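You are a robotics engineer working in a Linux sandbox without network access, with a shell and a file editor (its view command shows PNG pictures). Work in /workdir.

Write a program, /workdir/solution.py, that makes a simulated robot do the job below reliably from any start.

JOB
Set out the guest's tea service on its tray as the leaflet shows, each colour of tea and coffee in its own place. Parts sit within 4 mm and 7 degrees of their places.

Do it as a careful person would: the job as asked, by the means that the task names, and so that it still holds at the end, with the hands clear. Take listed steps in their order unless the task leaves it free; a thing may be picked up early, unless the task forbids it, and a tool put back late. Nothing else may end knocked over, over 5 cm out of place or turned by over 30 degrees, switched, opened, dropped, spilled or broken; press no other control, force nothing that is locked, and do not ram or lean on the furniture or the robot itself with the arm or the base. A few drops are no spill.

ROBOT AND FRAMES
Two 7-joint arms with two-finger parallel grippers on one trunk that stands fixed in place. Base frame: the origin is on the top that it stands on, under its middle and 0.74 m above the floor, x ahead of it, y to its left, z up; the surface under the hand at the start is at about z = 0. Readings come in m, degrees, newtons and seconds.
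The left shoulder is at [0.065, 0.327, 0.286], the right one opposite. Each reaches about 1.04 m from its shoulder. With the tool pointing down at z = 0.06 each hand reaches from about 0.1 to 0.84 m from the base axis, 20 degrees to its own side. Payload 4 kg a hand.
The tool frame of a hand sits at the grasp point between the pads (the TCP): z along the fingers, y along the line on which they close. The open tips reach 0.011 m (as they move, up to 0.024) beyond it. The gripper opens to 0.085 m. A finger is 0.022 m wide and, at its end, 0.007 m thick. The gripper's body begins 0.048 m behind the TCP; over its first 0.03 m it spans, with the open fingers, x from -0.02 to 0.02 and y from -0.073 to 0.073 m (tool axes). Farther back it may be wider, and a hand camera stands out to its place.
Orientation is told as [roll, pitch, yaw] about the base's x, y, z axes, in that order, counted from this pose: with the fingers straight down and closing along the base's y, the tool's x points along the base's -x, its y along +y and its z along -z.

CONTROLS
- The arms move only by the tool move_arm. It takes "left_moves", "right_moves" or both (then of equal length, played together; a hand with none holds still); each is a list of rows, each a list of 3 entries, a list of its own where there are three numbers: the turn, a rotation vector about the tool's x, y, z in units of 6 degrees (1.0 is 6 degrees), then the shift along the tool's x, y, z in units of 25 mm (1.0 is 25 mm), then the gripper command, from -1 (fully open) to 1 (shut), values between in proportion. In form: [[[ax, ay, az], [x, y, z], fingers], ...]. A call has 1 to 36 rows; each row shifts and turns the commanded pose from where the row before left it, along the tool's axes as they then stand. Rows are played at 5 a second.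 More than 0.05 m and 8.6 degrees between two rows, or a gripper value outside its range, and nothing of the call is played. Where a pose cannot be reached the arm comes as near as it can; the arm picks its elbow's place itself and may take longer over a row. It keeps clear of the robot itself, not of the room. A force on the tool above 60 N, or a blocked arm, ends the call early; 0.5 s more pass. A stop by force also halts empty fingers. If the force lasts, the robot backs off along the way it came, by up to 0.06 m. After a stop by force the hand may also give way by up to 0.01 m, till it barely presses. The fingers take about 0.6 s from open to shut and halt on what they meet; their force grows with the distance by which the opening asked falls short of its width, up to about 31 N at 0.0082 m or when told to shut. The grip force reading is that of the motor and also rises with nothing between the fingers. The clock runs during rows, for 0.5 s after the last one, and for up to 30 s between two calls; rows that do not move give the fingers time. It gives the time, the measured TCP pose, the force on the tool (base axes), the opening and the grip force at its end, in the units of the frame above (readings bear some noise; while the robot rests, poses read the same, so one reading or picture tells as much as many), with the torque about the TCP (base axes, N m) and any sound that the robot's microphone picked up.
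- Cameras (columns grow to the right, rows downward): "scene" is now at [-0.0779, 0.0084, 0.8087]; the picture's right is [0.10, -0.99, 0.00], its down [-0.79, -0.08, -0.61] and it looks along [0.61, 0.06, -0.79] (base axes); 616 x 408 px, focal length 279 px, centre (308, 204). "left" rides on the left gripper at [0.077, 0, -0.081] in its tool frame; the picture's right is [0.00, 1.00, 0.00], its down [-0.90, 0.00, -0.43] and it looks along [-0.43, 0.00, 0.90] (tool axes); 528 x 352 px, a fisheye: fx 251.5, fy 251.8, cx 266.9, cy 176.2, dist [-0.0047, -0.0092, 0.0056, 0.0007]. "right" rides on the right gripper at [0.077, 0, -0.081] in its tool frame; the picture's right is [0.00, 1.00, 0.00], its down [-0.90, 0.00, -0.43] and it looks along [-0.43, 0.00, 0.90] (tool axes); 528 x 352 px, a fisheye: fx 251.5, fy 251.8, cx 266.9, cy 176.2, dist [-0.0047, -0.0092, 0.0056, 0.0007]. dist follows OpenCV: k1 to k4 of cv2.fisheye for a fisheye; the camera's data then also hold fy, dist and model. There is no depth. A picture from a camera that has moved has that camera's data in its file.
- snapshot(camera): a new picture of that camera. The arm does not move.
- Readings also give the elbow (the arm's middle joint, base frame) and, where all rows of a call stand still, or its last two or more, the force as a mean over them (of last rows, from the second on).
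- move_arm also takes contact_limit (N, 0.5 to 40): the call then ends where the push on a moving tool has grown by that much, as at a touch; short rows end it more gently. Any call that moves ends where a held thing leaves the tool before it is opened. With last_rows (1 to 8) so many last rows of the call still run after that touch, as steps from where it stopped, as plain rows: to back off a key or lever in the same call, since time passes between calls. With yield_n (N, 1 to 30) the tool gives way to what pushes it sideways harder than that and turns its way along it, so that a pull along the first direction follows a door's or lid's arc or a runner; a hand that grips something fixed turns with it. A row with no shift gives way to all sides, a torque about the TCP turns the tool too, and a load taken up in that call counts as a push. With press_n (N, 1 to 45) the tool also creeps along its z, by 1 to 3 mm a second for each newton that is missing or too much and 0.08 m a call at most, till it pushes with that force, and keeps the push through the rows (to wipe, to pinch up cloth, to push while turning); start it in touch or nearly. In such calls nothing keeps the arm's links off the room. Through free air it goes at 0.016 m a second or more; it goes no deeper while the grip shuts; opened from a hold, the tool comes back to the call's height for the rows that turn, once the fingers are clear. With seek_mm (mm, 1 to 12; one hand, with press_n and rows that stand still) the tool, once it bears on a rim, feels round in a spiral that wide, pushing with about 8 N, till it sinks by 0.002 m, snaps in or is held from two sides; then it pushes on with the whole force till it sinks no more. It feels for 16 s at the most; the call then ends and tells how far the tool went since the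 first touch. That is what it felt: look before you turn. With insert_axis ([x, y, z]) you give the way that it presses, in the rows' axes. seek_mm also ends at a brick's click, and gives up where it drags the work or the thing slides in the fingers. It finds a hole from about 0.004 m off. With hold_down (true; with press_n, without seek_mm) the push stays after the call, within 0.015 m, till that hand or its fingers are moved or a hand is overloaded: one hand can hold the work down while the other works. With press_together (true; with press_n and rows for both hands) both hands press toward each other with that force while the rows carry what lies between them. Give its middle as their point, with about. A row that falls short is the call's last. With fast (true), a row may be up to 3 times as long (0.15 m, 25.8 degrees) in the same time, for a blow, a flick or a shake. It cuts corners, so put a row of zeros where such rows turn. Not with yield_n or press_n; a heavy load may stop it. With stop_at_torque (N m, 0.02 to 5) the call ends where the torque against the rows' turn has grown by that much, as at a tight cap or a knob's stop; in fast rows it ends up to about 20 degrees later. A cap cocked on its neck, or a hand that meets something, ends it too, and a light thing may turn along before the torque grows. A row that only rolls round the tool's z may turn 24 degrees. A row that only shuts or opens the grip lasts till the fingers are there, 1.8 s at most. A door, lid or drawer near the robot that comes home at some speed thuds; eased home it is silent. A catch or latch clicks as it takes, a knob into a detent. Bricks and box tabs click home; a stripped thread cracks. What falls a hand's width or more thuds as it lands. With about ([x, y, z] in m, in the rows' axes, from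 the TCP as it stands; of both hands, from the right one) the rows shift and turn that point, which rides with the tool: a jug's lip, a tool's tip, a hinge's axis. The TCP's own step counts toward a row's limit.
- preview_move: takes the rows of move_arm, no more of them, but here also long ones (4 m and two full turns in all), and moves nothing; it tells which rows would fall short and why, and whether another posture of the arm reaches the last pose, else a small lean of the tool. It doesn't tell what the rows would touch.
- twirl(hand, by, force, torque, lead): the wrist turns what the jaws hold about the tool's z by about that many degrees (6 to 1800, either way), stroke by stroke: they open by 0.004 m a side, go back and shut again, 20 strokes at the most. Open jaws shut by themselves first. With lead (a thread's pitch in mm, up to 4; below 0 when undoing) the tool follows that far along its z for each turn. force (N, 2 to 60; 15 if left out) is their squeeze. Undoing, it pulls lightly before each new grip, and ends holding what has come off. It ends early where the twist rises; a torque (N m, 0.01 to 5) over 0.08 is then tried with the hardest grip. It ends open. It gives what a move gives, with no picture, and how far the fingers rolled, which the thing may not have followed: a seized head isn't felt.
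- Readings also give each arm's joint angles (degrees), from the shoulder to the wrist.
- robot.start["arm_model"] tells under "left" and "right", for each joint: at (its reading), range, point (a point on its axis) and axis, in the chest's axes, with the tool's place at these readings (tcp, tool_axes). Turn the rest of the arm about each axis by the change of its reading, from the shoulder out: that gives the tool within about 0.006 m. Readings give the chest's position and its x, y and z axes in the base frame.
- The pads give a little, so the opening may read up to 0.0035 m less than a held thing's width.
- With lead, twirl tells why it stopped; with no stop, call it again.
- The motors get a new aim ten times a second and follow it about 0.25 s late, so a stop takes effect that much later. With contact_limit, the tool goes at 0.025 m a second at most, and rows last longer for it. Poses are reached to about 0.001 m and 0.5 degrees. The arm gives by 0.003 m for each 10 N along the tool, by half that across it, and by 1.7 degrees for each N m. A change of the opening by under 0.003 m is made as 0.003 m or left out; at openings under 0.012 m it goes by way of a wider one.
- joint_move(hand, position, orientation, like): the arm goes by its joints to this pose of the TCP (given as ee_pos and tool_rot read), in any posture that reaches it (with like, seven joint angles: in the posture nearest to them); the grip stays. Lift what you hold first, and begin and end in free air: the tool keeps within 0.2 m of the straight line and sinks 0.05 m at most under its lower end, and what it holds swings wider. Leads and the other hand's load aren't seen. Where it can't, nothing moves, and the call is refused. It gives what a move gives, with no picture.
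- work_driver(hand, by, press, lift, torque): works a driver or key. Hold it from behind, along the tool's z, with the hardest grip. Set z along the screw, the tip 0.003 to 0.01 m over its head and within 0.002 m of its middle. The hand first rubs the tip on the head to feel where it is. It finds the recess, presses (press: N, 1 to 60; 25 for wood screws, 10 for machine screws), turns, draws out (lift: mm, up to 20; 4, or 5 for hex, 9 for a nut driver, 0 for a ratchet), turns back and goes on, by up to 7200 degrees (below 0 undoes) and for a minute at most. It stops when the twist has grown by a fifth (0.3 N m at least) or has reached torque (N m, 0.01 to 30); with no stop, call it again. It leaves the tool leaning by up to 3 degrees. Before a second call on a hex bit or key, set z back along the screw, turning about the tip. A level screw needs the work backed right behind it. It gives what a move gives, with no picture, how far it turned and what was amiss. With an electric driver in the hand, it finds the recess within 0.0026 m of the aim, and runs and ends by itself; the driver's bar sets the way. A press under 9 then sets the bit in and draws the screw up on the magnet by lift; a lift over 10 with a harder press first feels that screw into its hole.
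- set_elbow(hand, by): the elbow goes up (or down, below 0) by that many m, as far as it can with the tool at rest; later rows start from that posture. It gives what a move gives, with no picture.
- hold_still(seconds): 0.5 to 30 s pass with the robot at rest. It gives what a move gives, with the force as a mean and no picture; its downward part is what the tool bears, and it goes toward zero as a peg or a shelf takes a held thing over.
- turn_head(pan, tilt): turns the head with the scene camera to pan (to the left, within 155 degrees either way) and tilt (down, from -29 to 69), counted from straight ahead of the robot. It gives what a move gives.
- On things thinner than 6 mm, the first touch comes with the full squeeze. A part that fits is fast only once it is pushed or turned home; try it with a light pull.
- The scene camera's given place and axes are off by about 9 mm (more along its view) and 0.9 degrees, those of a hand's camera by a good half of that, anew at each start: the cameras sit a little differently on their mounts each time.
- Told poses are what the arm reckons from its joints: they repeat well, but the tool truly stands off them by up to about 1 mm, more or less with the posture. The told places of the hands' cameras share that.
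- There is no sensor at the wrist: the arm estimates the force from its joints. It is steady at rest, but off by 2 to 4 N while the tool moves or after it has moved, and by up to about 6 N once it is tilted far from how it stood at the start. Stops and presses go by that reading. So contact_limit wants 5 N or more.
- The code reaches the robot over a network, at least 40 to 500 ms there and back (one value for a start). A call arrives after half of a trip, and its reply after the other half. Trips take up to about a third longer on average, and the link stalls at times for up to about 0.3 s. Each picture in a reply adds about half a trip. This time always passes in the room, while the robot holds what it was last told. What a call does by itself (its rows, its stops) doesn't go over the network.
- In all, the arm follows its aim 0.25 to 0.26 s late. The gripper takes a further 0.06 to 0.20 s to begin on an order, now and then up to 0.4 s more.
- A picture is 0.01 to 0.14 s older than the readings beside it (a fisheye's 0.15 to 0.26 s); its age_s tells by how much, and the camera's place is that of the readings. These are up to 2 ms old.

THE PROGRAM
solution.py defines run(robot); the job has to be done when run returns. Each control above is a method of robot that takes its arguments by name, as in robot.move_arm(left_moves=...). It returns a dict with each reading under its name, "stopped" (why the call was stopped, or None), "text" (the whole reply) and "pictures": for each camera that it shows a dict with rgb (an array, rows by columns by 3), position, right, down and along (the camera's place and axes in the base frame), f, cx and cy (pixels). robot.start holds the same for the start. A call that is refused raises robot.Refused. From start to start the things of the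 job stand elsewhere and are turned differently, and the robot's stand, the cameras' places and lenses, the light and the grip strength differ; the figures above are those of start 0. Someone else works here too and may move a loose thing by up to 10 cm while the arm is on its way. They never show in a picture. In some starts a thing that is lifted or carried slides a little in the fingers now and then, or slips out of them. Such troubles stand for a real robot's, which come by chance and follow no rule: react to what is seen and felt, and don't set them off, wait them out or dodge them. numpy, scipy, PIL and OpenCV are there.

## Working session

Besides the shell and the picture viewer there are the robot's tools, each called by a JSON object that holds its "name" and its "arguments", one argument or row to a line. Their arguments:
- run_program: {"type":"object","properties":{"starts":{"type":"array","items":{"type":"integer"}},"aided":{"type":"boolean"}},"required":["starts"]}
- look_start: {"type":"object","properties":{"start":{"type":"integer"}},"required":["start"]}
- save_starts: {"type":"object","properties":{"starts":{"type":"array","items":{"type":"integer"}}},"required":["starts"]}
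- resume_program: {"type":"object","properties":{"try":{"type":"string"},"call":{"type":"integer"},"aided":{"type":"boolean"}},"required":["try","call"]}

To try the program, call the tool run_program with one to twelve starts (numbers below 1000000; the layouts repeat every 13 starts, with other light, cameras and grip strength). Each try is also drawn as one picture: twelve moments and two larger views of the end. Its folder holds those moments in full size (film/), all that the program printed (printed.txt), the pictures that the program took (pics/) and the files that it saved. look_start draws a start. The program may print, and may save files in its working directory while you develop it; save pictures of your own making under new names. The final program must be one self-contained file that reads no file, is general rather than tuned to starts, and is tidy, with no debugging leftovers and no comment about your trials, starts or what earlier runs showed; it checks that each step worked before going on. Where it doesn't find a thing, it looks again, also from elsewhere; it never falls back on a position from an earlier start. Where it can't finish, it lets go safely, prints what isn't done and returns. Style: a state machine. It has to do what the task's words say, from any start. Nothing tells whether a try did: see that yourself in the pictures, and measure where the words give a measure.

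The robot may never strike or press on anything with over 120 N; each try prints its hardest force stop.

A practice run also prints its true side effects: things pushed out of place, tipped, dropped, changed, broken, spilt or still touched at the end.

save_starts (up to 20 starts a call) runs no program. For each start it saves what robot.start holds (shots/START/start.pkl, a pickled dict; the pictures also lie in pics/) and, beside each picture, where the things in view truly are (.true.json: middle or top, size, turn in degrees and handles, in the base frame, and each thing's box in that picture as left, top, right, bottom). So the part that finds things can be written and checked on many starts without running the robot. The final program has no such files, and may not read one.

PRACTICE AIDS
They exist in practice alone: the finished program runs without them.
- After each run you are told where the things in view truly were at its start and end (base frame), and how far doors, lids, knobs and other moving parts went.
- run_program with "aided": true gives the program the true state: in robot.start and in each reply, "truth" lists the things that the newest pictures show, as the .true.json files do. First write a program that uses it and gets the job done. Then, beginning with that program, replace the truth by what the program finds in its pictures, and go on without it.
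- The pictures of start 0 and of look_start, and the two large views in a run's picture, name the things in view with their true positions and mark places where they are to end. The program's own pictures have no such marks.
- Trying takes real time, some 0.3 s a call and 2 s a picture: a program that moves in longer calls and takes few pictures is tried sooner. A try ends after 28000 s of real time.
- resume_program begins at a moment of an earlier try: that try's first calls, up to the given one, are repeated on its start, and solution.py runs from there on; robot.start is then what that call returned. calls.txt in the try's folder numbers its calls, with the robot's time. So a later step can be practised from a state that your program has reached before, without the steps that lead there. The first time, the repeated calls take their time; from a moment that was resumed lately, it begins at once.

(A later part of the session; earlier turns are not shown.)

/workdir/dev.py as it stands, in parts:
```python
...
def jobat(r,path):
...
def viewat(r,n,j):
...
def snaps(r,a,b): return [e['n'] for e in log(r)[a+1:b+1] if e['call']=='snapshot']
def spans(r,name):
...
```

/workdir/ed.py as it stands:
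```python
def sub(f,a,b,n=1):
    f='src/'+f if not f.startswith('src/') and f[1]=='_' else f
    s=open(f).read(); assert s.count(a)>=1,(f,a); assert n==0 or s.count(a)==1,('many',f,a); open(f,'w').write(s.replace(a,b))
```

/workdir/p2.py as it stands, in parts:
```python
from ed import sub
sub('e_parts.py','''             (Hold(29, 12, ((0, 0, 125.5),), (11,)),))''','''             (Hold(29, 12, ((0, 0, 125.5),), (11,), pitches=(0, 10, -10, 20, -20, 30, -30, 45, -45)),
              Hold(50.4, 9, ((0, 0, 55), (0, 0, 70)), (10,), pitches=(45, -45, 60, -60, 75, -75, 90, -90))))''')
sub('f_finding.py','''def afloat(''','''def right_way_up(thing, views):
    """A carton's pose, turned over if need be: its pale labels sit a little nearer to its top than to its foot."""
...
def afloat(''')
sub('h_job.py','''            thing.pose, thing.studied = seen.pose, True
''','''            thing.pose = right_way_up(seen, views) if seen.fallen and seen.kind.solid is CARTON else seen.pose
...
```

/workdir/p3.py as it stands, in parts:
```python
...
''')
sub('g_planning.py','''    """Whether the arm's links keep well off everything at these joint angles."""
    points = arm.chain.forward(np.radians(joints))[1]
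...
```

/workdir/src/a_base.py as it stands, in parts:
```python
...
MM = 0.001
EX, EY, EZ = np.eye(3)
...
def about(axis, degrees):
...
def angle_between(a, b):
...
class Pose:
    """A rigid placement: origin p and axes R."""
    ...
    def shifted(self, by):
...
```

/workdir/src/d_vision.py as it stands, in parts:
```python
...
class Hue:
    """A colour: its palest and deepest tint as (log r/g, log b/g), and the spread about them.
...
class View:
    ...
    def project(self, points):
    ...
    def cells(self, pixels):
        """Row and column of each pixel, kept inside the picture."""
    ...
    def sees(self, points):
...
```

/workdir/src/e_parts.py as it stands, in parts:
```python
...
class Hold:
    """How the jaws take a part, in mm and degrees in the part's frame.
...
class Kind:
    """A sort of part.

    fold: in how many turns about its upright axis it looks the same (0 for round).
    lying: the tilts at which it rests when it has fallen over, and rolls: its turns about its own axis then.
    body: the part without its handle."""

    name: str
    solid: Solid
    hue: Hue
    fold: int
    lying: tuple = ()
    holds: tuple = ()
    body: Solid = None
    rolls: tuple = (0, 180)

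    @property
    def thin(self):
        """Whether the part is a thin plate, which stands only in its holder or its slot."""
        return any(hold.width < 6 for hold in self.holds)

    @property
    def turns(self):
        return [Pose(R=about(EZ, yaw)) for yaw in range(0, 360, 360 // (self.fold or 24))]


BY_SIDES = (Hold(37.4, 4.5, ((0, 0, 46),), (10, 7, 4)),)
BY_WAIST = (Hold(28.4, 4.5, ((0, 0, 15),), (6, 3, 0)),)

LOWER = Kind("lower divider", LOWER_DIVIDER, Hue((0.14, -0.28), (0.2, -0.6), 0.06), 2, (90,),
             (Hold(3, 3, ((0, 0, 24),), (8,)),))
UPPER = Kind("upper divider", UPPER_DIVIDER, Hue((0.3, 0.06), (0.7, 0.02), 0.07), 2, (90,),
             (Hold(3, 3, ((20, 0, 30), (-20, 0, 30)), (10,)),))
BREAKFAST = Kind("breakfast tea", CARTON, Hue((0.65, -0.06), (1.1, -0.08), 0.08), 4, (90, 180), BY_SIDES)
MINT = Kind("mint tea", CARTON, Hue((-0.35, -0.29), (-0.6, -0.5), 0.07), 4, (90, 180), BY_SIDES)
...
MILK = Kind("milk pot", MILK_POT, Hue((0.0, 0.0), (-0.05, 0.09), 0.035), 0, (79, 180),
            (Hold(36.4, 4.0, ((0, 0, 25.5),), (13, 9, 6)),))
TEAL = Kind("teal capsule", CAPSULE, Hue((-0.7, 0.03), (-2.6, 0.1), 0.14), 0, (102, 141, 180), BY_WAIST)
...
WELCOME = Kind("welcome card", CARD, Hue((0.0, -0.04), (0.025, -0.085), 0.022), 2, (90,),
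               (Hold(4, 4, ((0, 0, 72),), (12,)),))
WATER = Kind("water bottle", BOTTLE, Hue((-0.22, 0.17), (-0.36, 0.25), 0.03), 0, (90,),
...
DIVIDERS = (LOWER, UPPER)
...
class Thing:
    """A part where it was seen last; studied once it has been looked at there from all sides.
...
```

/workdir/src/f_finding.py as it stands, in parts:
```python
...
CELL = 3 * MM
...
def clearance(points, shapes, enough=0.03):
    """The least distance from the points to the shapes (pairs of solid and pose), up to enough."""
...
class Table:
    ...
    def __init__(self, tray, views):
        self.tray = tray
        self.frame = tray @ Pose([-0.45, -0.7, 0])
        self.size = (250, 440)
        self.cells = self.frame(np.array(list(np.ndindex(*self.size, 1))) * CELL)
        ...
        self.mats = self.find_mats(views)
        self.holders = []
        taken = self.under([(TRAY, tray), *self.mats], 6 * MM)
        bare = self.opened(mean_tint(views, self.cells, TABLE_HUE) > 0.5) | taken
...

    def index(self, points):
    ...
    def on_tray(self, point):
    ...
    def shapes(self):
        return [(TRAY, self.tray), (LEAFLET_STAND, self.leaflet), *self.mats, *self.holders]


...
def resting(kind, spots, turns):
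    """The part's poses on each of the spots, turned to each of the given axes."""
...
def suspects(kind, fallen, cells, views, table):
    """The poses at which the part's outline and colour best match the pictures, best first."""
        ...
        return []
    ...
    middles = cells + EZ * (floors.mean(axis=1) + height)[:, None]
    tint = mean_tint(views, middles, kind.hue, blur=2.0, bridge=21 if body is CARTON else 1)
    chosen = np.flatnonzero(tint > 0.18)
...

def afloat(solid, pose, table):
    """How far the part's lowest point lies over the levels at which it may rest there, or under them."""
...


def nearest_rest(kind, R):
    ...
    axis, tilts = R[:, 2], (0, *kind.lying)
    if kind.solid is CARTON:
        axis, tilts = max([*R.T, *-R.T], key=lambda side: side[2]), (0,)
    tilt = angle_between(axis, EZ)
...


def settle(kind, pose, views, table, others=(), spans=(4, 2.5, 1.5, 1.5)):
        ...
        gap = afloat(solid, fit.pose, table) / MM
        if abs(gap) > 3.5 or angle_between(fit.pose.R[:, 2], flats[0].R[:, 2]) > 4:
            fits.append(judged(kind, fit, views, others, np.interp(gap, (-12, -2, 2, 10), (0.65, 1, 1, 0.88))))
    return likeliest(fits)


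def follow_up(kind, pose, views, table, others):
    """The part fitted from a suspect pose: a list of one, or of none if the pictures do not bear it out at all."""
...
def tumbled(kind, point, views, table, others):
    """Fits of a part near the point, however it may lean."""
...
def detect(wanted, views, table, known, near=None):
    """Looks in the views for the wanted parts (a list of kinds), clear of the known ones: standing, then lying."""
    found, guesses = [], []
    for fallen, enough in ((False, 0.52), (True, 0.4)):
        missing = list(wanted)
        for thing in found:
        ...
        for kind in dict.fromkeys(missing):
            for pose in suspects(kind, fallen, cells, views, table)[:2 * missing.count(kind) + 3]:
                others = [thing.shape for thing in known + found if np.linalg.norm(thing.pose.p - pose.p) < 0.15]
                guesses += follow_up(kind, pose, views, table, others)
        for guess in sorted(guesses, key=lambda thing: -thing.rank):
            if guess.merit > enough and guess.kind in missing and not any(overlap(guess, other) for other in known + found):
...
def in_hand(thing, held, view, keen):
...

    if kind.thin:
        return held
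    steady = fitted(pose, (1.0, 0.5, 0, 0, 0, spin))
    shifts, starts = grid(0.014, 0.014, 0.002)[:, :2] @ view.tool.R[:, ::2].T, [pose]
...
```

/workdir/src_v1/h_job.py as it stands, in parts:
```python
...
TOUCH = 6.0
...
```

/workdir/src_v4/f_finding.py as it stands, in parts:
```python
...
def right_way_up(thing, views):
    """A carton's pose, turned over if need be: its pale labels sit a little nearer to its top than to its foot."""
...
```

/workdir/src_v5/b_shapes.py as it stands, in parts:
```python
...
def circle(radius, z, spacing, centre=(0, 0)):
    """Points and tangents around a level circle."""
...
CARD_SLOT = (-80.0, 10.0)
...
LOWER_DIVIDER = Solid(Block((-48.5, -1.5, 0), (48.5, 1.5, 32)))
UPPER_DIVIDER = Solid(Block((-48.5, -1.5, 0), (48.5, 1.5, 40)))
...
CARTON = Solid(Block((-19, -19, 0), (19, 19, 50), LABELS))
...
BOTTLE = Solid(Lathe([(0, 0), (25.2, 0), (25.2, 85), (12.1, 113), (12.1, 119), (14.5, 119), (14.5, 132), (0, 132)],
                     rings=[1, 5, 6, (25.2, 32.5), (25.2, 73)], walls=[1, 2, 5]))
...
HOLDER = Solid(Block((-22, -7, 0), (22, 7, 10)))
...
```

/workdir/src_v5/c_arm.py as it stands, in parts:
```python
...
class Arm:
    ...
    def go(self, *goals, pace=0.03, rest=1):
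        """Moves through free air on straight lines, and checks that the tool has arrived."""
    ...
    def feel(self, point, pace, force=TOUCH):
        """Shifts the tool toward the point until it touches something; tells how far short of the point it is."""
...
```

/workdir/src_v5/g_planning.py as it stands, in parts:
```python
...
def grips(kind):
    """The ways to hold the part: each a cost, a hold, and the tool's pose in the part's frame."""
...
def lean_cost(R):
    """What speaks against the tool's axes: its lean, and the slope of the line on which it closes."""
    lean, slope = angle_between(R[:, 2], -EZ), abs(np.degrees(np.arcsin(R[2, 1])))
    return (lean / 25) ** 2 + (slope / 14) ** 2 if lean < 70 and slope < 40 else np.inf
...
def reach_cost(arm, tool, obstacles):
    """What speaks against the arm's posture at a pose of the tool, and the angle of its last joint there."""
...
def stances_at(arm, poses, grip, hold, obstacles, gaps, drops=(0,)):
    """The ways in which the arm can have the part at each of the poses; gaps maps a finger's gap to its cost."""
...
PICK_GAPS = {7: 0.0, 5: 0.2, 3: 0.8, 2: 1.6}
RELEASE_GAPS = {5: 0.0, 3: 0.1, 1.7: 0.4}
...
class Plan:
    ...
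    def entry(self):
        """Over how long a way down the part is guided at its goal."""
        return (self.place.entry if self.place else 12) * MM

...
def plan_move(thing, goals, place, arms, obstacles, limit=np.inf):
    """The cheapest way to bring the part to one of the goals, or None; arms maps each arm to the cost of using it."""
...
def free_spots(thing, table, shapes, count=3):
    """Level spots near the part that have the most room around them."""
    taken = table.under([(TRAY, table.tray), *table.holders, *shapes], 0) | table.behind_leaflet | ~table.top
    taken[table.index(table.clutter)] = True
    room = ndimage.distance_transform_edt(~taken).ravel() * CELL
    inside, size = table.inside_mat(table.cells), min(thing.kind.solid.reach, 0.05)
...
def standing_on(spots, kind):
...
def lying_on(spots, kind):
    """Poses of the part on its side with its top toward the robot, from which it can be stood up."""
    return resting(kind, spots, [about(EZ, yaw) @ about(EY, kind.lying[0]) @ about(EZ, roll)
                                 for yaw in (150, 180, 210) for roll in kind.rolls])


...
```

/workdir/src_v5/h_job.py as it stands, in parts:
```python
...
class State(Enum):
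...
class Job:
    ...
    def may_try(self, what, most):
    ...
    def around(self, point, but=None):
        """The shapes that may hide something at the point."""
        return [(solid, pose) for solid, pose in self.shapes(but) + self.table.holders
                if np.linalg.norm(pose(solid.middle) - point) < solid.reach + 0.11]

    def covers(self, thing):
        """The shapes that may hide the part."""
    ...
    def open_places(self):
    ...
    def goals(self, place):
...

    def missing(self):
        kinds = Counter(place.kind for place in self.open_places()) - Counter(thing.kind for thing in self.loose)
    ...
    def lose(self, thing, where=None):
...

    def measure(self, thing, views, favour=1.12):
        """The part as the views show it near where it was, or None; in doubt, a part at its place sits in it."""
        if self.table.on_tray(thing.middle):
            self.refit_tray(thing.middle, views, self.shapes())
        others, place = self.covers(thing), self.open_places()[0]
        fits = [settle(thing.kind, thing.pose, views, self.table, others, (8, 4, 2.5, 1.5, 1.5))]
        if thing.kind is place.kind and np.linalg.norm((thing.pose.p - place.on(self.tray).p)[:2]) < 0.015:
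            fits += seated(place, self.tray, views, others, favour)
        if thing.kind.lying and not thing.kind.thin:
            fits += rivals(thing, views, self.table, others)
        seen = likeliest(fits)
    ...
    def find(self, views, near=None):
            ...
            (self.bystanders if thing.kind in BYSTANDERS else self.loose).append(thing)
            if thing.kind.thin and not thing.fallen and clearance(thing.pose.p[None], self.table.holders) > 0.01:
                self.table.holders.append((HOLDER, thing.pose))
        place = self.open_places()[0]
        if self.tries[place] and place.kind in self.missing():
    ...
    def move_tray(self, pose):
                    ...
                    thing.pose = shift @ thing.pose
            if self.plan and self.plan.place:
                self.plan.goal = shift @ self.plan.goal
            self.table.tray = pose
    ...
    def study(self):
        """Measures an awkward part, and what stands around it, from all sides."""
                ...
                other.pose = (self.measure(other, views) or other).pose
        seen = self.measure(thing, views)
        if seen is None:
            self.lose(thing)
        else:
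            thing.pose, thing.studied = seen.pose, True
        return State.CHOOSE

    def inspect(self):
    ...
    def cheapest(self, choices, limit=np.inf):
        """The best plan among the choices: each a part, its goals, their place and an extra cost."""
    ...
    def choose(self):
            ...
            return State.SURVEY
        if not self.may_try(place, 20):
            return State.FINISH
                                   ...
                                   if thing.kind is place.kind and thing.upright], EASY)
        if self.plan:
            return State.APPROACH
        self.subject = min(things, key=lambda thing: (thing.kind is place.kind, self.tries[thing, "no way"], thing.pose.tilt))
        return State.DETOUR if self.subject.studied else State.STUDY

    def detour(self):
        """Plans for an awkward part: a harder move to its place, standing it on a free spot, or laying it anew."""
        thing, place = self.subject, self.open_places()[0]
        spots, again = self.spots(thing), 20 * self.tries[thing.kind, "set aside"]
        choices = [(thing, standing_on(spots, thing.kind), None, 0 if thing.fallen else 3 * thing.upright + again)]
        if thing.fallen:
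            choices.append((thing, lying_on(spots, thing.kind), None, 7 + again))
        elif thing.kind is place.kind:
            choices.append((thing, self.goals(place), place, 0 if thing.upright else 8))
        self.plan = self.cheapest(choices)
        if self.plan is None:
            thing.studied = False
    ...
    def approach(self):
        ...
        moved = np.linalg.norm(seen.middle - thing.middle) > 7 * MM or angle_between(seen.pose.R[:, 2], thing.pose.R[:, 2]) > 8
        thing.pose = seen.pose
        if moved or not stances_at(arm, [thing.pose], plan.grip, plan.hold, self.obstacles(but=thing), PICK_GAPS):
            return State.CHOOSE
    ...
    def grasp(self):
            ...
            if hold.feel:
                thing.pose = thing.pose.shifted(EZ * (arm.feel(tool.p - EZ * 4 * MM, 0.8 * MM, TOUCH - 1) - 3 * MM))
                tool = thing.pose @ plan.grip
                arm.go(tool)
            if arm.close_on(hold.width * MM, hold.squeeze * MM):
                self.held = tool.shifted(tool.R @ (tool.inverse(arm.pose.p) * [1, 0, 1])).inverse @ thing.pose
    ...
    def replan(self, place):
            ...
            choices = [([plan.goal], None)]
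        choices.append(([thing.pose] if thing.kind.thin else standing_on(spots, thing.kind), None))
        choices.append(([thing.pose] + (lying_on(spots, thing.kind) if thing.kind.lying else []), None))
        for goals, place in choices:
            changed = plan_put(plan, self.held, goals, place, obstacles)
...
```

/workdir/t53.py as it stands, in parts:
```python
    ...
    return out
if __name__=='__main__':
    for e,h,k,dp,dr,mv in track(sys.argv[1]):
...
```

View /workdir/v/a.png

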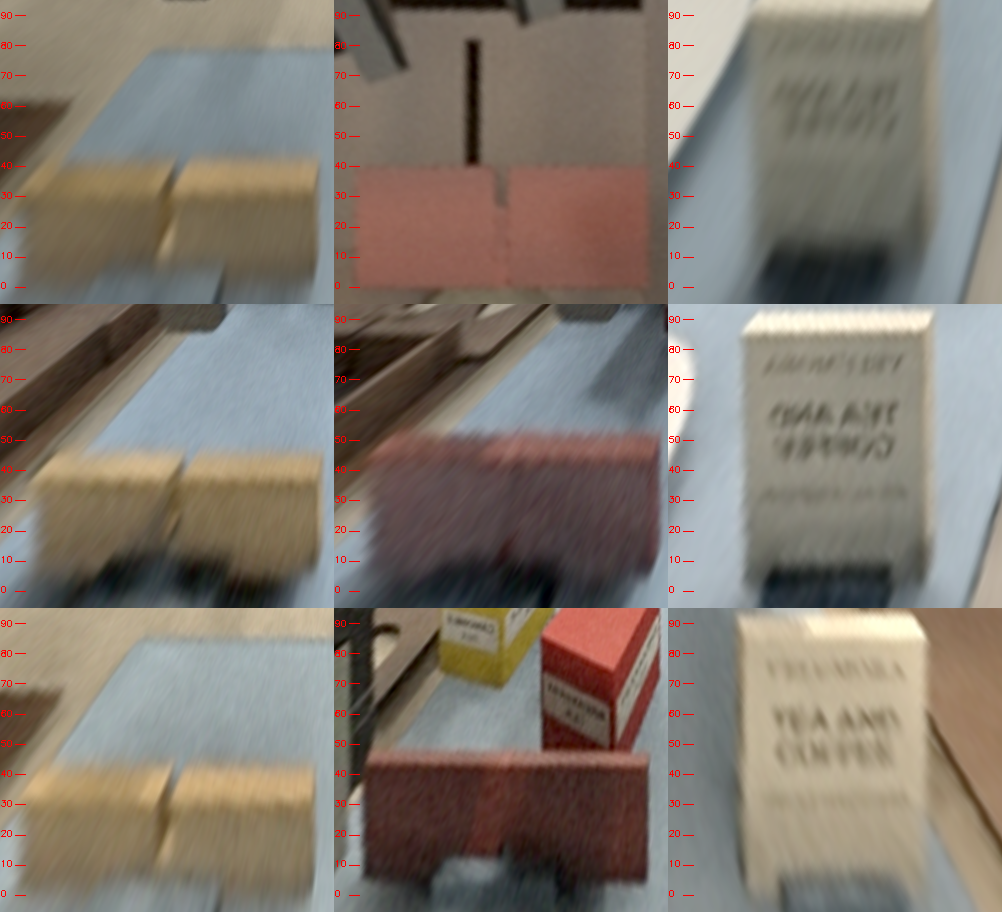

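```bash
cd /workdir && python3 - <<'E'
from ed import sub
# ---- parts
sub('e_parts.py','''    body: the part without its handle."""
''','''    body: the part without its handle.
    sign: points on a plate's notch or print, which tell its top from its foot."""
''')
sub('e_parts.py','''    rolls: tuple = (0, 180)
''','''    rolls: tuple = (0,)
    sign: np.ndarray = None
''')
sub('e_parts.py','''BY_SIDES = (Hold(37.4, 4.5, ((0, 0, 46),), (10, 7, 4)),)
BY_WAIST = (Hold(28.4, 4.5, ((0, 0, 15),), (6, 3, 0)),)

LOWER = Kind("lower divider", LOWER_DIVIDER, Hue((0.14, -0.28), (0.2, -0.6), 0.06), 2, (90,),
             (Hold(3, 3, ((0, 0, 24),), (8,)),))
UPPER = Kind("upper divider", UPPER_DIVIDER, Hue((0.3, 0.06), (0.7, 0.02), 0.07), 2, (90,),
             (Hold(3, 3, ((20, 0, 30), (-20, 0, 30)), (10,)),))
''','''def by_ends(height):
    """The hold by foot and top, for a part that lies with no room at its sides."""
    return Hold(height, 4, ((0, 0, height / 2),), (6, 3), (0, 180), (0,), endwise=True)


def by_edges(width, middle, square, **way):
    """The holds for a plate that lies flat: the tips touch down beside it by a corner, or at the square pitches."""
    return tuple(Hold(width, 4, ((0, 0, middle),), (depth,), pitches=pitches, feel=True, **way)
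                 for depth, pitches in ((-9.5, (45, -45)), (1, square)))


def patch(xs, zs):
    return np.array(list(itertools.product(xs, [0], zs))) * MM


BY_SIDES = (Hold(37.4, 4.5, ((0, 0, 46),), (10, 7, 4)), by_ends(50))
BY_WAIST = (Hold(28.4, 4.5, ((0, 0, 15),), (6, 3, 0)), by_ends(28.5))

LOWER = Kind("lower divider", LOWER_DIVIDER, Hue((0.14, -0.28), (0.2, -0.6), 0.06), 2, (90,),
             (Hold(3, 3, ((0, 0, 24), (20, 0, 24), (-20, 0, 24)), (8,)),
              *by_edges(32, 16, (0,), yaws=(0, 180), endwise=True)), rolls=(90,), sign=patch((-2, 2), range(22, 29)))
UPPER = Kind("upper divider", UPPER_DIVIDER, Hue((0.3, 0.04), (0.7, -0.1), 0.08), 2, (90,),
             (Hold(3, 3, ((20, 0, 30), (-20, 0, 30)), (10,)),
              *by_edges(40, 20, (0,), yaws=(0, 180), endwise=True)), rolls=(90,), sign=patch((-2, 2), range(4, 12)))
''')
sub('e_parts.py','''            (Hold(36.4, 4.0, ((0, 0, 25.5),), (13, 9, 6)),))''','''            (Hold(36.4, 4.0, ((0, 0, 25.5),), (13, 9, 6)), by_ends(26)))''')
sub('e_parts.py','''               (Hold(4, 4, ((0, 0, 72),), (12,)),))''','''               (Hold(4, 4, ((0, 0, 72),), (12,)), *by_edges(60, 45, (90, -90), yaws=(90,))),
               rolls=(90,), sign=patch(range(-18, 19, 3), range(54, 78, 2)))''')
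# ---- finding
sub('f_finding.py','''        self.holders = []
''','''        self.holders = {}
''')
sub('f_finding.py','''*self.mats, *self.holders]''','''*self.mats, *self.holders.values()]''')
sub('f_finding.py','''bridge=21 if body is CARTON else 1)''','''bridge={CARTON: 21, BOTTLE: 1 + 44 * fallen}.get(body, 1))''')
sub('f_finding.py','''    if kind.solid is CARTON:
        axis, tilts = max(''','''    if kind.fold > 1:
        axis, tilts = max(''')
sub('f_finding.py','''def afloat(solid''','''def right_way_up(kind, pose, views):
    """Turns a plate top for foot, unless its notch or print already lies where the pictures show edges on its face."""
    def edges(choice):
        return sum(np.linalg.norm(view.flow[view.cells(view.project(choice(kind.sign)))], axis=1).sum()
                   for view in views if view.sees(pose(kind.solid.core)).all())

    return max((pose, pose @ Pose(2 * kind.solid.middle, about(EX, 180))), key=edges)


def afloat(solid''')
sub('f_finding.py','''        if abs(gap) > 3.5 or angle_between(fit.pose.R[:, 2], flats[0].R[:, 2]) > 4:
''','''        off_rest = max(angle_between(fit.pose.R[:, 2], flats[0].R[:, 2]), angle_between(fit.pose.R[2], flats[0].R[2]))
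        if abs(gap) > 3.5 or off_rest > 4:
''')
sub('f_finding.py','''    """Looks in the views for the wanted parts (a list of kinds), clear of the known ones: standing, then lying."""
    found, guesses = [], []
    for fallen, enough in ((False, 0.52), (True, 0.4)):
''','''    """Looks in the views for the wanted parts (a list of kinds), clear of the known ones: standing, lying, then leaning."""
    found, guesses = [], []
    for fallen, leaning, enough in ((False, False, 0.52), (True, False, 0.4), (True, True, 0.45)):
''')
sub('f_finding.py','''            for pose in suspects(kind, fallen, cells, views, table)[:2 * missing.count(kind) + 3]:
                others = [thing.shape for thing in known + found if np.linalg.norm(thing.pose.p - pose.p) < 0.15]
                guesses += follow_up(kind, pose, views, table, others)
''','''            for pose in suspects(kind, fallen, cells, views, table)[:1 if leaning else 2 * missing.count(kind) + 3]:
                others = [thing.shape for thing in known + found if np.linalg.norm(thing.pose.p - pose.p) < 0.15]
                if leaning:
                    guesses += tumbled(kind, pose(kind.solid.middle), views, table, others)
                else:
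                    guesses += follow_up(kind, pose, views, table, others)
''')
sub('f_finding.py','''    if kind.thin:
        return held
    steady''','''    if kind.thin and abs(closing @ pose.R[:, 1]) > 0.7:
        return held
    steady''')
# ---- planning
sub('g_planning.py','''else 12) * MM''','''else 20 if self.thing.kind.thin else 12) * MM''')
sub('g_planning.py','''*table.holders, *shapes]''','''*table.holders.values(), *shapes]''')
sub('g_planning.py','''    """Poses of the part on its side with its top toward the robot, from which it can be stood up."""
    return resting(kind, spots, [about(EZ, yaw) @ about(EY, kind.lying[0]) @ about(EZ, roll)
                                 for yaw in (150, 180, 210) for roll in kind.rolls])
''','''    return resting(kind, spots, [about(EZ, yaw) @ about(EY, tilt) @ about(EZ, roll)
                                 for yaw in range(0, 360, 45) for tilt in kind.lying[:1] for roll in kind.rolls])


def on_end(kind, tray):
    """Poses of a divider that stands on one end in the card's slot, where the jaws can get at its faces."""
    return resting(kind, [tray(np.array([*CARD_SLOT, 7.5]) * MM)],
                   [tray.R @ about(EZ, yaw) @ about(EY, tilt) for yaw in (90, 270) for tilt in (90, -90)])
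''')
# ---- job
sub('h_job.py','''self.shapes(but) + self.table.holders
''','''[*self.shapes(but), *self.table.holders.values()]
''')
sub('h_job.py','''    def missing(self):''','''    def stands(self, kind, spots):
        """Poses in which a part can stand for the time being; a plate needs a slot for that."""
        if kind in DIVIDERS:
            return on_end(kind, self.tray)
        if kind in self.table.holders:
            return [self.table.holders[kind][1] @ turned for turned in kind.turns]
        return [] if kind.thin else standing_on(spots, kind)

    def missing(self):''')
sub('h_job.py','''    def measure(self, thing, views, favour=1.12):
        """The part as the views show it near where it was, or None; in doubt, a part at its place sits in it."""
''','''    def measure(self, thing, views, favour=1.12, more=()):
        """The part as the views show it near where it was, or None; in doubt, a part at its place sits in it."""
''')
sub('h_job.py','''(8, 4, 2.5, 1.5, 1.5))]
''','''(8, 4, 2.5, 1.5, 1.5)), *more]
''')
sub('h_job.py','''        if thing.kind.lying and not thing.kind.thin:
''','''        if thing.kind.lying and not (thing.kind.thin or thing.studied):
''')
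sub('h_job.py','''            if thing.kind.thin and not thing.fallen and clearance(thing.pose.p[None], self.table.holders) > 0.01:
                self.table.holders.append((HOLDER, thing.pose))
''','''            if thing.kind.thin and thing.upright:
                self.table.holders[thing.kind] = HOLDER, thing.pose
''')
sub('h_job.py','''            if self.plan and self.plan.place:
''','''            if self.plan and self.table.on_tray(self.plan.goal.p):
''')
sub('h_job.py','''        seen = self.measure(thing, views)
        if seen is None:
            self.lose(thing)
        else:
            thing.pose, thing.studied = seen.pose, True
        return State.CHOOSE
''','''        seen = self.measure(thing, views, more=tumbled(thing.kind, thing.middle, views, self.table, self.covers(thing)))
        if seen is None:
            self.lose(thing)
        else:
            thing.pose = right_way_up(thing.kind, seen.pose, views) if thing.kind.thin and seen.fallen else seen.pose
            thing.studied = True
        return State.CHOOSE
''')
sub('h_job.py','''        if self.plan:
            return State.APPROACH
        self.subject = min(things, key=lambda thing: (thing.kind is place.kind, self.tries[thing, "no way"], thing.pose.tilt))
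        return State.DETOUR if self.subject.studied else State.STUDY
''','''        if self.plan and (self.tries[place] == 1 or self.plan.thing.studied):
            return State.APPROACH
        self.subject = self.plan.thing if self.plan else min(
            things, key=lambda thing: (thing.kind is place.kind, self.tries[thing, "no way"], thing.pose.tilt))
        return State.DETOUR if self.subject.studied else State.STUDY

    def layovers(self, thing, spots, extra):
        """Choices of laying a fallen part anew, each with the cost of standing it up from there."""
        arms, obstacles = {arm: 0 for arm in self.arms if arm.calibrated}, self.obstacles(but=thing)
        for spot in spots:
            for pose in lying_on([spot], thing.kind):
                after = plan_move(Thing(thing.kind, pose), self.stands(thing.kind, [spot]), None, arms, obstacles, 16)
                if after:
                    yield thing, [pose], None, after.cost + extra

    def clearings(self, thing):
        """Choices of setting aside a part that stands close to this one."""
        for other in self.loose:
            if other is not thing and clearance(thing.pose(thing.kind.solid.skin), [other.shape]) < 0.025:
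                yield other, standing_on(self.spots(other), other.kind) * (not other.kind.thin), None, 25
''')
sub('h_job.py','''        """Plans for an awkward part: a harder move to its place, standing it on a free spot, or laying it anew."""
        thing, place = self.subject, self.open_places()[0]
        spots, again = self.spots(thing), 20 * self.tries[thing.kind, "set aside"]
        choices = [(thing, standing_on(spots, thing.kind), None, 0 if thing.fallen else 3 * thing.upright + again)]
        if thing.fallen:
            choices.append((thing, lying_on(spots, thing.kind), None, 7 + again))
        elif thing.kind is place.kind:
            choices.append((thing, self.goals(place), place, 0 if thing.upright else 8))
        self.plan = self.cheapest(choices)
''','''        """Plans for an awkward part: a harder move to its place, standing it elsewhere, laying it anew, or making room."""
        thing, place = self.subject, self.open_places()[0]
        spots, again = self.spots(thing), 20 * self.tries[thing.kind, "set aside"]
        aside = 3 + again if thing.upright or thing.kind.thin else 0 if thing.fallen else again
        choices = [(thing, self.stands(thing.kind, spots), None, aside)]
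        if thing.kind is place.kind and (thing.kind.thin or not thing.fallen):
            choices.append((thing, self.goals(place), place, 0 if thing.upright or thing.kind.thin else 8))
        self.plan = self.cheapest(choices, 11) or self.cheapest(
            [*choices, *self.layovers(thing, spots * thing.fallen, 2 + again), *self.clearings(thing)])
''')
sub('h_job.py','''        thing.pose = seen.pose
        if moved or not''','''        thing.pose, thing.studied = seen.pose, thing.studied and not moved
        if moved or not''')
sub('h_job.py','''                thing.pose = thing.pose.shifted(EZ * (arm.feel(tool.p - EZ * 4 * MM, 0.8 * MM, TOUCH - 1) - 3 * MM))
                tool = thing.pose @ plan.grip
                arm.go(tool)
''','''                rise = arm.feel(tool.p - EZ * 4 * MM, 0.8 * MM, TOUCH - 1) - 3 * MM
                thing.pose, tool = thing.pose.shifted(EZ * rise * (rise > -2.5 * MM)), tool.shifted(EZ * rise)
                arm.go(tool)
''')
sub('h_job.py','''        choices.append(([thing.pose] if thing.kind.thin else standing_on(spots, thing.kind), None))
        choices.append(([thing.pose] + (lying_on(spots, thing.kind) if thing.kind.lying else []), None))
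''','''        lying = [pose @ turned for pose in lying_on(spots, thing.kind) for turned in thing.kind.turns]
        choices += [(self.stands(thing.kind, spots), None), ([thing.pose, *lying], None)]
''')
E
grep -n "holders" *.py | grep -v solution | head; cat devser.py
```

```text
# ---- dev state (de)serialisation
import pickle as _pk, os as _os
_NAMED={id(v):k for k,v in list(globals().items()) if isinstance(v,(Kind,Solid,Hold))}
_g=unit(np.array([-0.4305,0,0.9026])); _NOM=Pose([.077,0,-.0815],np.array([[0,1,0],np.cross(_g,[0,1,0]),_g]).T)
def _flat(o,memo):
    if id(o) in _NAMED: return ('@name',_NAMED[id(o)])
    if isinstance(o,Place): return ('@place',LEAFLET_STEPS.index(o))
    if isinstance(o,Arm): return ('@arm',o.side)
    if isinstance(o,State): return ('@state',o.name)
    if isinstance(o,(Rig,View,Table)): return None
    if isinstance(o,Counter): return ('@counter',[(_flat(k,memo),v) for k,v in o.items()])
    if isinstance(o,dict): return ('@dict',[(_flat(k,memo),_flat(v,memo)) for k,v in o.items()])
    if isinstance(o,(list,tuple,set)): return ('@'+type(o).__name__,[_flat(x,memo) for x in o])
    if type(o).__name__ in globals() and hasattr(o,'__dict__'):
        if id(o) in memo: return ('@ref',id(o))
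        memo[id(o)]=o; return ('@obj',type(o).__name__,id(o),{k:_flat(v,memo) for k,v in o.__dict__.items()})
    return o
def _un(o,memo,arms):
    if not isinstance(o,tuple): return o
    u=lambda x:_un(x,memo,arms); t=o[0]
    if t=='@name': return globals()[o[1]]
    if t=='@place': return LEAFLET_STEPS[o[1]]
    if t=='@arm': return arms[o[1]]
    if t=='@state': return State[o[1]]
    if t=='@counter': return Counter({u(k):v for k,v in o[1]})
    if t=='@dict': return {u(k):u(v) for k,v in o[1]}
    if t in('@list','@tuple','@set'): return {'@list':list,'@tuple':tuple,'@set':set}[t](u(x) for x in o[1])
    if t=='@ref': return memo[o[1]]
    c=globals()[o[1]]; x=memo[o[2]]=c.__new__(c); x.__dict__.update({k:u(v) for k,v in o[3].items()}); return x
def _save(job,name):
    _os.makedirs('state',exist_ok=True); memo={}
    d=dict(job={k:_flat(v,memo) for k,v in job.__dict__.items()},arms={a.side:(a.mount and (a.mount.p,a.mount.R,a.calibrated),a.cast,a.asked,a.aimed.p,a.aimed.R) for a in job.arms},
           table=job.table and {k:_flat(v,memo) for k,v in job.table.__dict__.items() if k!='cells'})
    import gzip
    with gzip.open(f'state/{REC.n:04d}_{name}.pkl','wb',1) as f: _pk.dump(d,f)
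def _restore(job,path):
    import gzip
    d=_pk.load(gzip.open(path,'rb')); arms={a.side:a for a in job.arms}; memo={}; rig=job.rig
    for k,v in d['job'].items(): setattr(job,k,_un(v,memo,arms))
    job.rig=rig
    if job.plan and not hasattr(job.plan,'hold'): job.plan.hold=job.plan.thing.kind.holds[0]
    for s,v in d["arms"].items():
        arms[s].mount,arms[s].cast,arms[s].asked=v[:3]
        if len(v)>3: arms[s].aimed=Pose(*v[3:])
        m=v[0]
        if isinstance(m,tuple): arms[s].mount,arms[s].calibrated=Pose(*m[:2]),m[2]
        elif m is not None: arms[s].mount,arms[s].calibrated=_NOM@Pose(m[:3]+[0,0,0],turn(m[3:])),bool(np.any(m))
    if d['table']:
        t=job.table=Table.__new__(Table); t.__dict__.update({k:_un(v,memo,arms) for k,v in d['table'].items()})
        t.cells=t.frame(np.array(list(np.ndindex(*t.size,1)))*CELL)
    return job
```

```bash
cd /workdir && python3 - <<'E'
from ed import sub
sub('h_job.py','if thing.kind.thin and thing.upright:','if thing.kind.thin and thing.upright and not self.table.on_tray(thing.middle):')
sub('h_job.py','self.may_try(place, 20)','self.may_try(place, 30)')
s=open('devser.py').read()
s=s.replace("        t.cells=t.frame(","        if isinstance(t.holders,list): t.holders=dict(zip((LOWER,UPPER,WELCOME),sorted(t.holders,key=lambda h:(-round(h[1].p[1],1),h[1].p[0]))))\n        t.cells=t.frame(")
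open('devser.py','w').write(s)
E
cat > t66.py <<'E'
# t66.py RUN:state:n ... : offline find/study on the views of that state, then the chain of plans as if each move worked
from dev import *
def d(t,P): return f"{P(t.kind.solid.middle).round(3)} z{P.R[:,2].round(2)} y{P.R[:,1].round(2)}"
for arg in sys.argv[1:]:
    r,name,n=arg.split(':'); a,b,f,l=[s for s in spans(r,name) if s[0]==int(n)][0]
    j=jobat(r,f); V=[viewat(r,n,j) for n in snaps(r,a,b)]; j.look_at=lambda *a:V; j.use=lambda a:None; t0=time.time()
    for k in list(j.tries):
        if isinstance(k,(tuple,Place)): del j.tries[k]
    print('==',arg); st=getattr(j,name)(); n0=len(j.seated); fresh=True
    for i in range(14):
        if st is State.STUDY:
            if fresh: st=j.study(); fresh=False
            else: j.subject.studied=True; st=State.CHOOSE
        elif st is State.APPROACH:
            p=j.plan; t=p.thing; fresh=False
            print(f"  {time.time()-t0:.0f}s {t.kind.name} {p.arm.side} c{p.cost:.1f} w{p.hold.width} from {d(t,t.pose)} tool{(t.pose@p.grip).R[:,2].round(2)}\n        to {d(t,p.goal)} tool{(p.goal@p.grip).R[:,2].round(2)} open {p.taking},{p.leaving}",'PLACE'*bool(p.place)); t0=time.time()
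            if p.place: break
            t.pose,t.studied=p.goal,False; j.tries[t.kind,'set aside']+=1; st=State.CHOOSE
        elif st in(State.CHOOSE,State.DETOUR): st=getattr(j,st.name.lower())()
        else: print('  ->',st); break
E
python3 t66.py 026_start52:study:113 026_start53:search:81 026_start54:search:527 026_start56:study:460 2>&1 | cut -c1-200 & python3 t66.py 026_start57:study:237 026_start58:study:516 026_start61:search:269  2>&1 | cut -c1-200 > v/b.txt; wait; cat v/b.txt
```

```text
<string>:1532: RuntimeWarning: invalid value encountered in arcsin
== 026_start52:study:113
  12s breakfast tea right c12.4 w37.4 from [0.474 0.267 0.028] z[ 0.45  0.89 -0.  ] y[0. 0. 1.] tool[ 0.12  0.23 -0.97]
        to [0.323 0.391 0.019] z[0. 1. 0.] y[ 0. -0.  1.] tool[ 0.    0.26 -0.97] open 51.4,47.4 
  1s breakfast tea left c8.9 w37.4 from [0.323 0.391 0.019] z[0. 1. 0.] y[ 0. -0.  1.] tool[-0.   -0.5  -0.87]
        to [0.263 0.391 0.025] z[-0.  0.  1.] y[-0.5   0.87  0.  ] tool[ 0.43 -0.75 -0.5 ] open 51.4,47.4 
  0s breakfast tea right c1.5 w37.4 from [0.263 0.391 0.025] z[-0.  0.  1.] y[-0.5   0.87  0.  ] tool[-0.09  0.15 -0.98]
        to [0.434 0.149 0.036] z[-0.  0.  1.] y[ 0.  1. -0.] tool[ 0.    0.17 -0.98] open 51.4,47.4 PLACE
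== 026_start53:search:81
No way was found to move the upper divider.
  -> State.FINISH
== 026_start54:search:527
  16s water bottle right c12.9 w50.4 from [0.119 0.023 0.025] z[-0.38  0.93  0.  ] y[-0.93 -0.38  0.  ] tool[-0. -0. -1.]
        to [ 0.155 -0.025  0.025] z[-0.71  0.71  0.  ] y[-0.71 -0.71 -0.  ] tool[ 0.  0. -1.] open 64.4,60.4 
  0s water bottle right c9.3 w50.4 from [ 0.155 -0.025  0.025] z[-0.71  0.71  0.  ] y[-0.71 -0.71 -0.  ] tool[ 0.5  -0.5  -0.71]
        to [ 0.155 -0.025  0.066] z[-0.  0.  1.] y[-0. -1. -0.] tool[-0.71 -0.   -0.71] open 64.4,60.4 
  1s water bottle left c0.0 w29 from [ 0.155 -0.025  0.066] z[-0.  0.  1.] y[-0. -1. -0.] tool[ 0. -0. -1.]
        to [0.455 0.253 0.073] z[-0.  0.  1.] y[ 0.87 -0.5   0.  ] tool[ 0. -0. -1.] open 43,39 PLACE
== 026_start56:study:460
No way was found to move the gold capsule.
  -> State.FINISH
<string>:1532: RuntimeWarning: invalid value encountered in arcsin
== 026_start57:study:237
  46s teal capsule left c25.0 w28.4 from [0.623 0.541 0.023] z[0. 0. 1.] y[ 0.  1. -0.] tool[-0. -0. -1.]
        to [0.682 0.554 0.023] z[0. 0. 1.] y[-0.  1.  0.] tool[-0. -0. -1.] open 42.4,38.4 
  1s milk pot left c7.4 w36.4 from [0.586 0.536 0.025] z[0.29 0.94 0.19] y[-0.08 -0.18  0.98] tool[-0.08 -0.32 -0.95]
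        to [0.529 0.653 0.022] z[-0. -0.  1.] y[ 0. -1.  0.] tool[ 0.    0.87 -0.5 ] open 50.4,46.4 
  8s milk pot left c2.8 w36.4 from [0.529 0.653 0.022] z[-0. -0.  1.] y[ 0. -1.  0.] tool[ 0.  0. -1.]
        to [0.533 0.454 0.02 ] z[0. 0. 1.] y[-0.26 -0.97  0.  ] tool[-0. -0. -1.] open 50.4,39.8 PLACE
== 026_start58:study:516
  2s teal capsule left c10.1 w28.4 from [0.314 0.729 0.015] z[-0.26  0.94 -0.21] y[-0.01  0.21  0.98] tool[ 0.14 -0.66 -0.74]
        to [0.314 0.791 0.014] z[-0.  0.  1.] y[-0.87  0.5   0.  ] tool[ 0.75 -0.43 -0.5 ] open 42.4,38.4 
  3s teal capsule left c0.5 w28.4 from [0.314 0.791 0.014] z[-0.  0.  1.] y[-0.87  0.5   0.  ] tool[ 0. -0. -1.]
        to [0.582 0.604 0.021] z[0. 0. 1.] y[-0.5   0.87 -0.  ] tool[-0. -0. -1.] open 42.4,38.4 PLACE
== 026_start61:search:269
  4s camomile tea left c1.5 w37.4 from [0.528 0.636 0.025] z[ 0. -0.  1.] y[0.01 1.   0.  ] tool[-0.  0. -1.]
        to [0.484 0.549 0.036] z[-0.  0.  1.] y[-0.  1. -0.] tool[ 0. -0. -1.] open 51.4,47.4 PLACE
```

```bash
cd /workdir && python3 - <<'E'
from ed import sub
sub('g_planning.py','abs(np.degrees(np.arcsin(R[2, 1])))','abs(angle_between(R[:, 1], EZ) - 90)')
sub('g_planning.py','''    taken[table.index(table.clutter)] = True
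''','''    taken[table.index(np.vstack([table.clutter, circle(200, 0, CELL)[0]]))] = True
''')
E
cat > t67.py <<'E'
from dev import *
def prep(arg):
    r,name,n=arg.split(':'); a,b,f,l=[s for s in spans(r,name) if s[0]==int(n)][0]
    j=jobat(r,f); V=[viewat(r,n,j) for n in snaps(r,a,b)]; j.look_at=lambda *a:V; j.use=lambda a:None
    getattr(j,name)()
    if name=='search': j.subject=j.loose[-1]; j.study()
    return j,j.subject
def why(j,t,goals):
    ob=j.obstacles(but=t); starts=[t.pose@T for T in t.kind.turns]
    print(t.kind.name,t.middle,t.pose.R[:,2],t.pose.R[:,1])
    for c,h,g in grips(t.kind):
        lp=min(lean_cost(s.R@g.R) for s in starts); lg=min(lean_cost(s.R@g.R) for s in goals)
        if lp+lg<np.inf:
            for a in j.arms[1:]:
                print(h.width,(g.p/MM).round(),g.R[:,2].round(2),g.R[:,0].round(2),'lean',round(lp,1),round(lg,1),'picks',[round(s.cost,1) for s in stances_at(a,starts,g,h,ob,PICK_GAPS)][:3],'puts',[round(s.cost,1) for s in stances_at(a,goals,g,h,ob,RELEASE_GAPS)][:3],
                  'reach',[round(reach_cost(a,s@g,ob)[0],1) for s in (starts+goals) if lean_cost(s.R@g.R)<99][:5])
if __name__=='__main__':
    j,t=prep('026_start53:search:81'); why(j,t,on_end(UPPER,j.tray))
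    j,t=prep('026_start56:study:460'); sp=j.spots(t); print(sp); print([(c[1][0].p,round(c[3],1)) for c in j.layovers(t,sp,0)]); why(j,t,lying_on(sp[:1],t.kind))
E
python3 t67.py | sed 's/np.float64//g' | cut -c1-200 | head -50
```

```text
upper divider [0.4598 0.3436 0.0285] [ 0.0062 -1.     -0.    ] [ 0.  0. -1.]
40 [-23. -23.  20.] [ 0.71  0.71 -0.  ] [ 0.71 -0.71 -0.  ] lean 3.2 3.2 picks [] puts [(3.2)] reach [inf, (0.0), inf]
40 [ 23. -23.  20.] [-0.71  0.71  0.  ] [ 0.71  0.71 -0.  ] lean 3.2 3.2 picks [] puts [] reach [inf, inf, inf]
40 [ 23. -23.  20.] [-0.71  0.71  0.  ] [-0.71 -0.71  0.  ] lean 3.2 3.2 picks [] puts [(3.2)] reach [inf, (0.0), inf]
40 [-23. -23.  20.] [ 0.71  0.71 -0.  ] [-0.71  0.71  0.  ] lean 3.2 3.2 picks [(6.9)] puts [] reach [(0.0), inf, inf]
[array([0.6262, 0.5868, 0.009 ]), array([0.5842, 0.6288, 0.009 ]), array([0.6592, 0.6378, 0.009 ])]
[(array([0.636 , 0.5769, 0.0269]), (9.7)), (array([0.6401, 0.5868, 0.0269]), (9.9)), (array([0.636 , 0.5966, 0.0269]), (14.5)), (array([0.6262, 0.6007, 0.0269]), (10.4)), (array([0.594 , 0.6189, 0.026
gold capsule [0.6255 0.5694 0.0239] [ 0.419  -0.4695 -0.7771] [ 0.5174 -0.5798  0.6293]
28.4 [-18.   0.  15.] [ 1. -0. -0.] [ 0. -0.  1.] lean 4.2 0.2 picks [] puts [(0.2), (0.2), (0.2)] reach [inf, inf, inf, inf, inf]
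28.4 [-20.   0.  20.] [ 0.97 -0.   -0.26] [ 0.26 -0.    0.97] lean 7.0 1.2 picks [] puts [(1.2), (1.2), (1.2)] reach [inf, inf, inf, inf, inf]
28.4 [-21.   0.  15.] [ 1. -0. -0.] [ 0. -0.  1.] lean 4.2 0.2 picks [] puts [(0.2), (1.7), (0.2)] reach [inf, inf, inf, inf, inf]
28.4 [-23.   0.  21.] [ 0.97 -0.   -0.26] [ 0.26 -0.    0.97] lean 7.0 1.2 picks [] puts [(1.2), (1.2), (1.2)] reach [inf, inf, inf, inf, inf]
28.4 [-24.   0.  15.] [ 1. -0. -0.] [ 0. -0.  1.] lean 4.2 0.2 picks [] puts [(0.2), (1.7), (0.2)] reach [inf, inf, inf, inf, inf]
```

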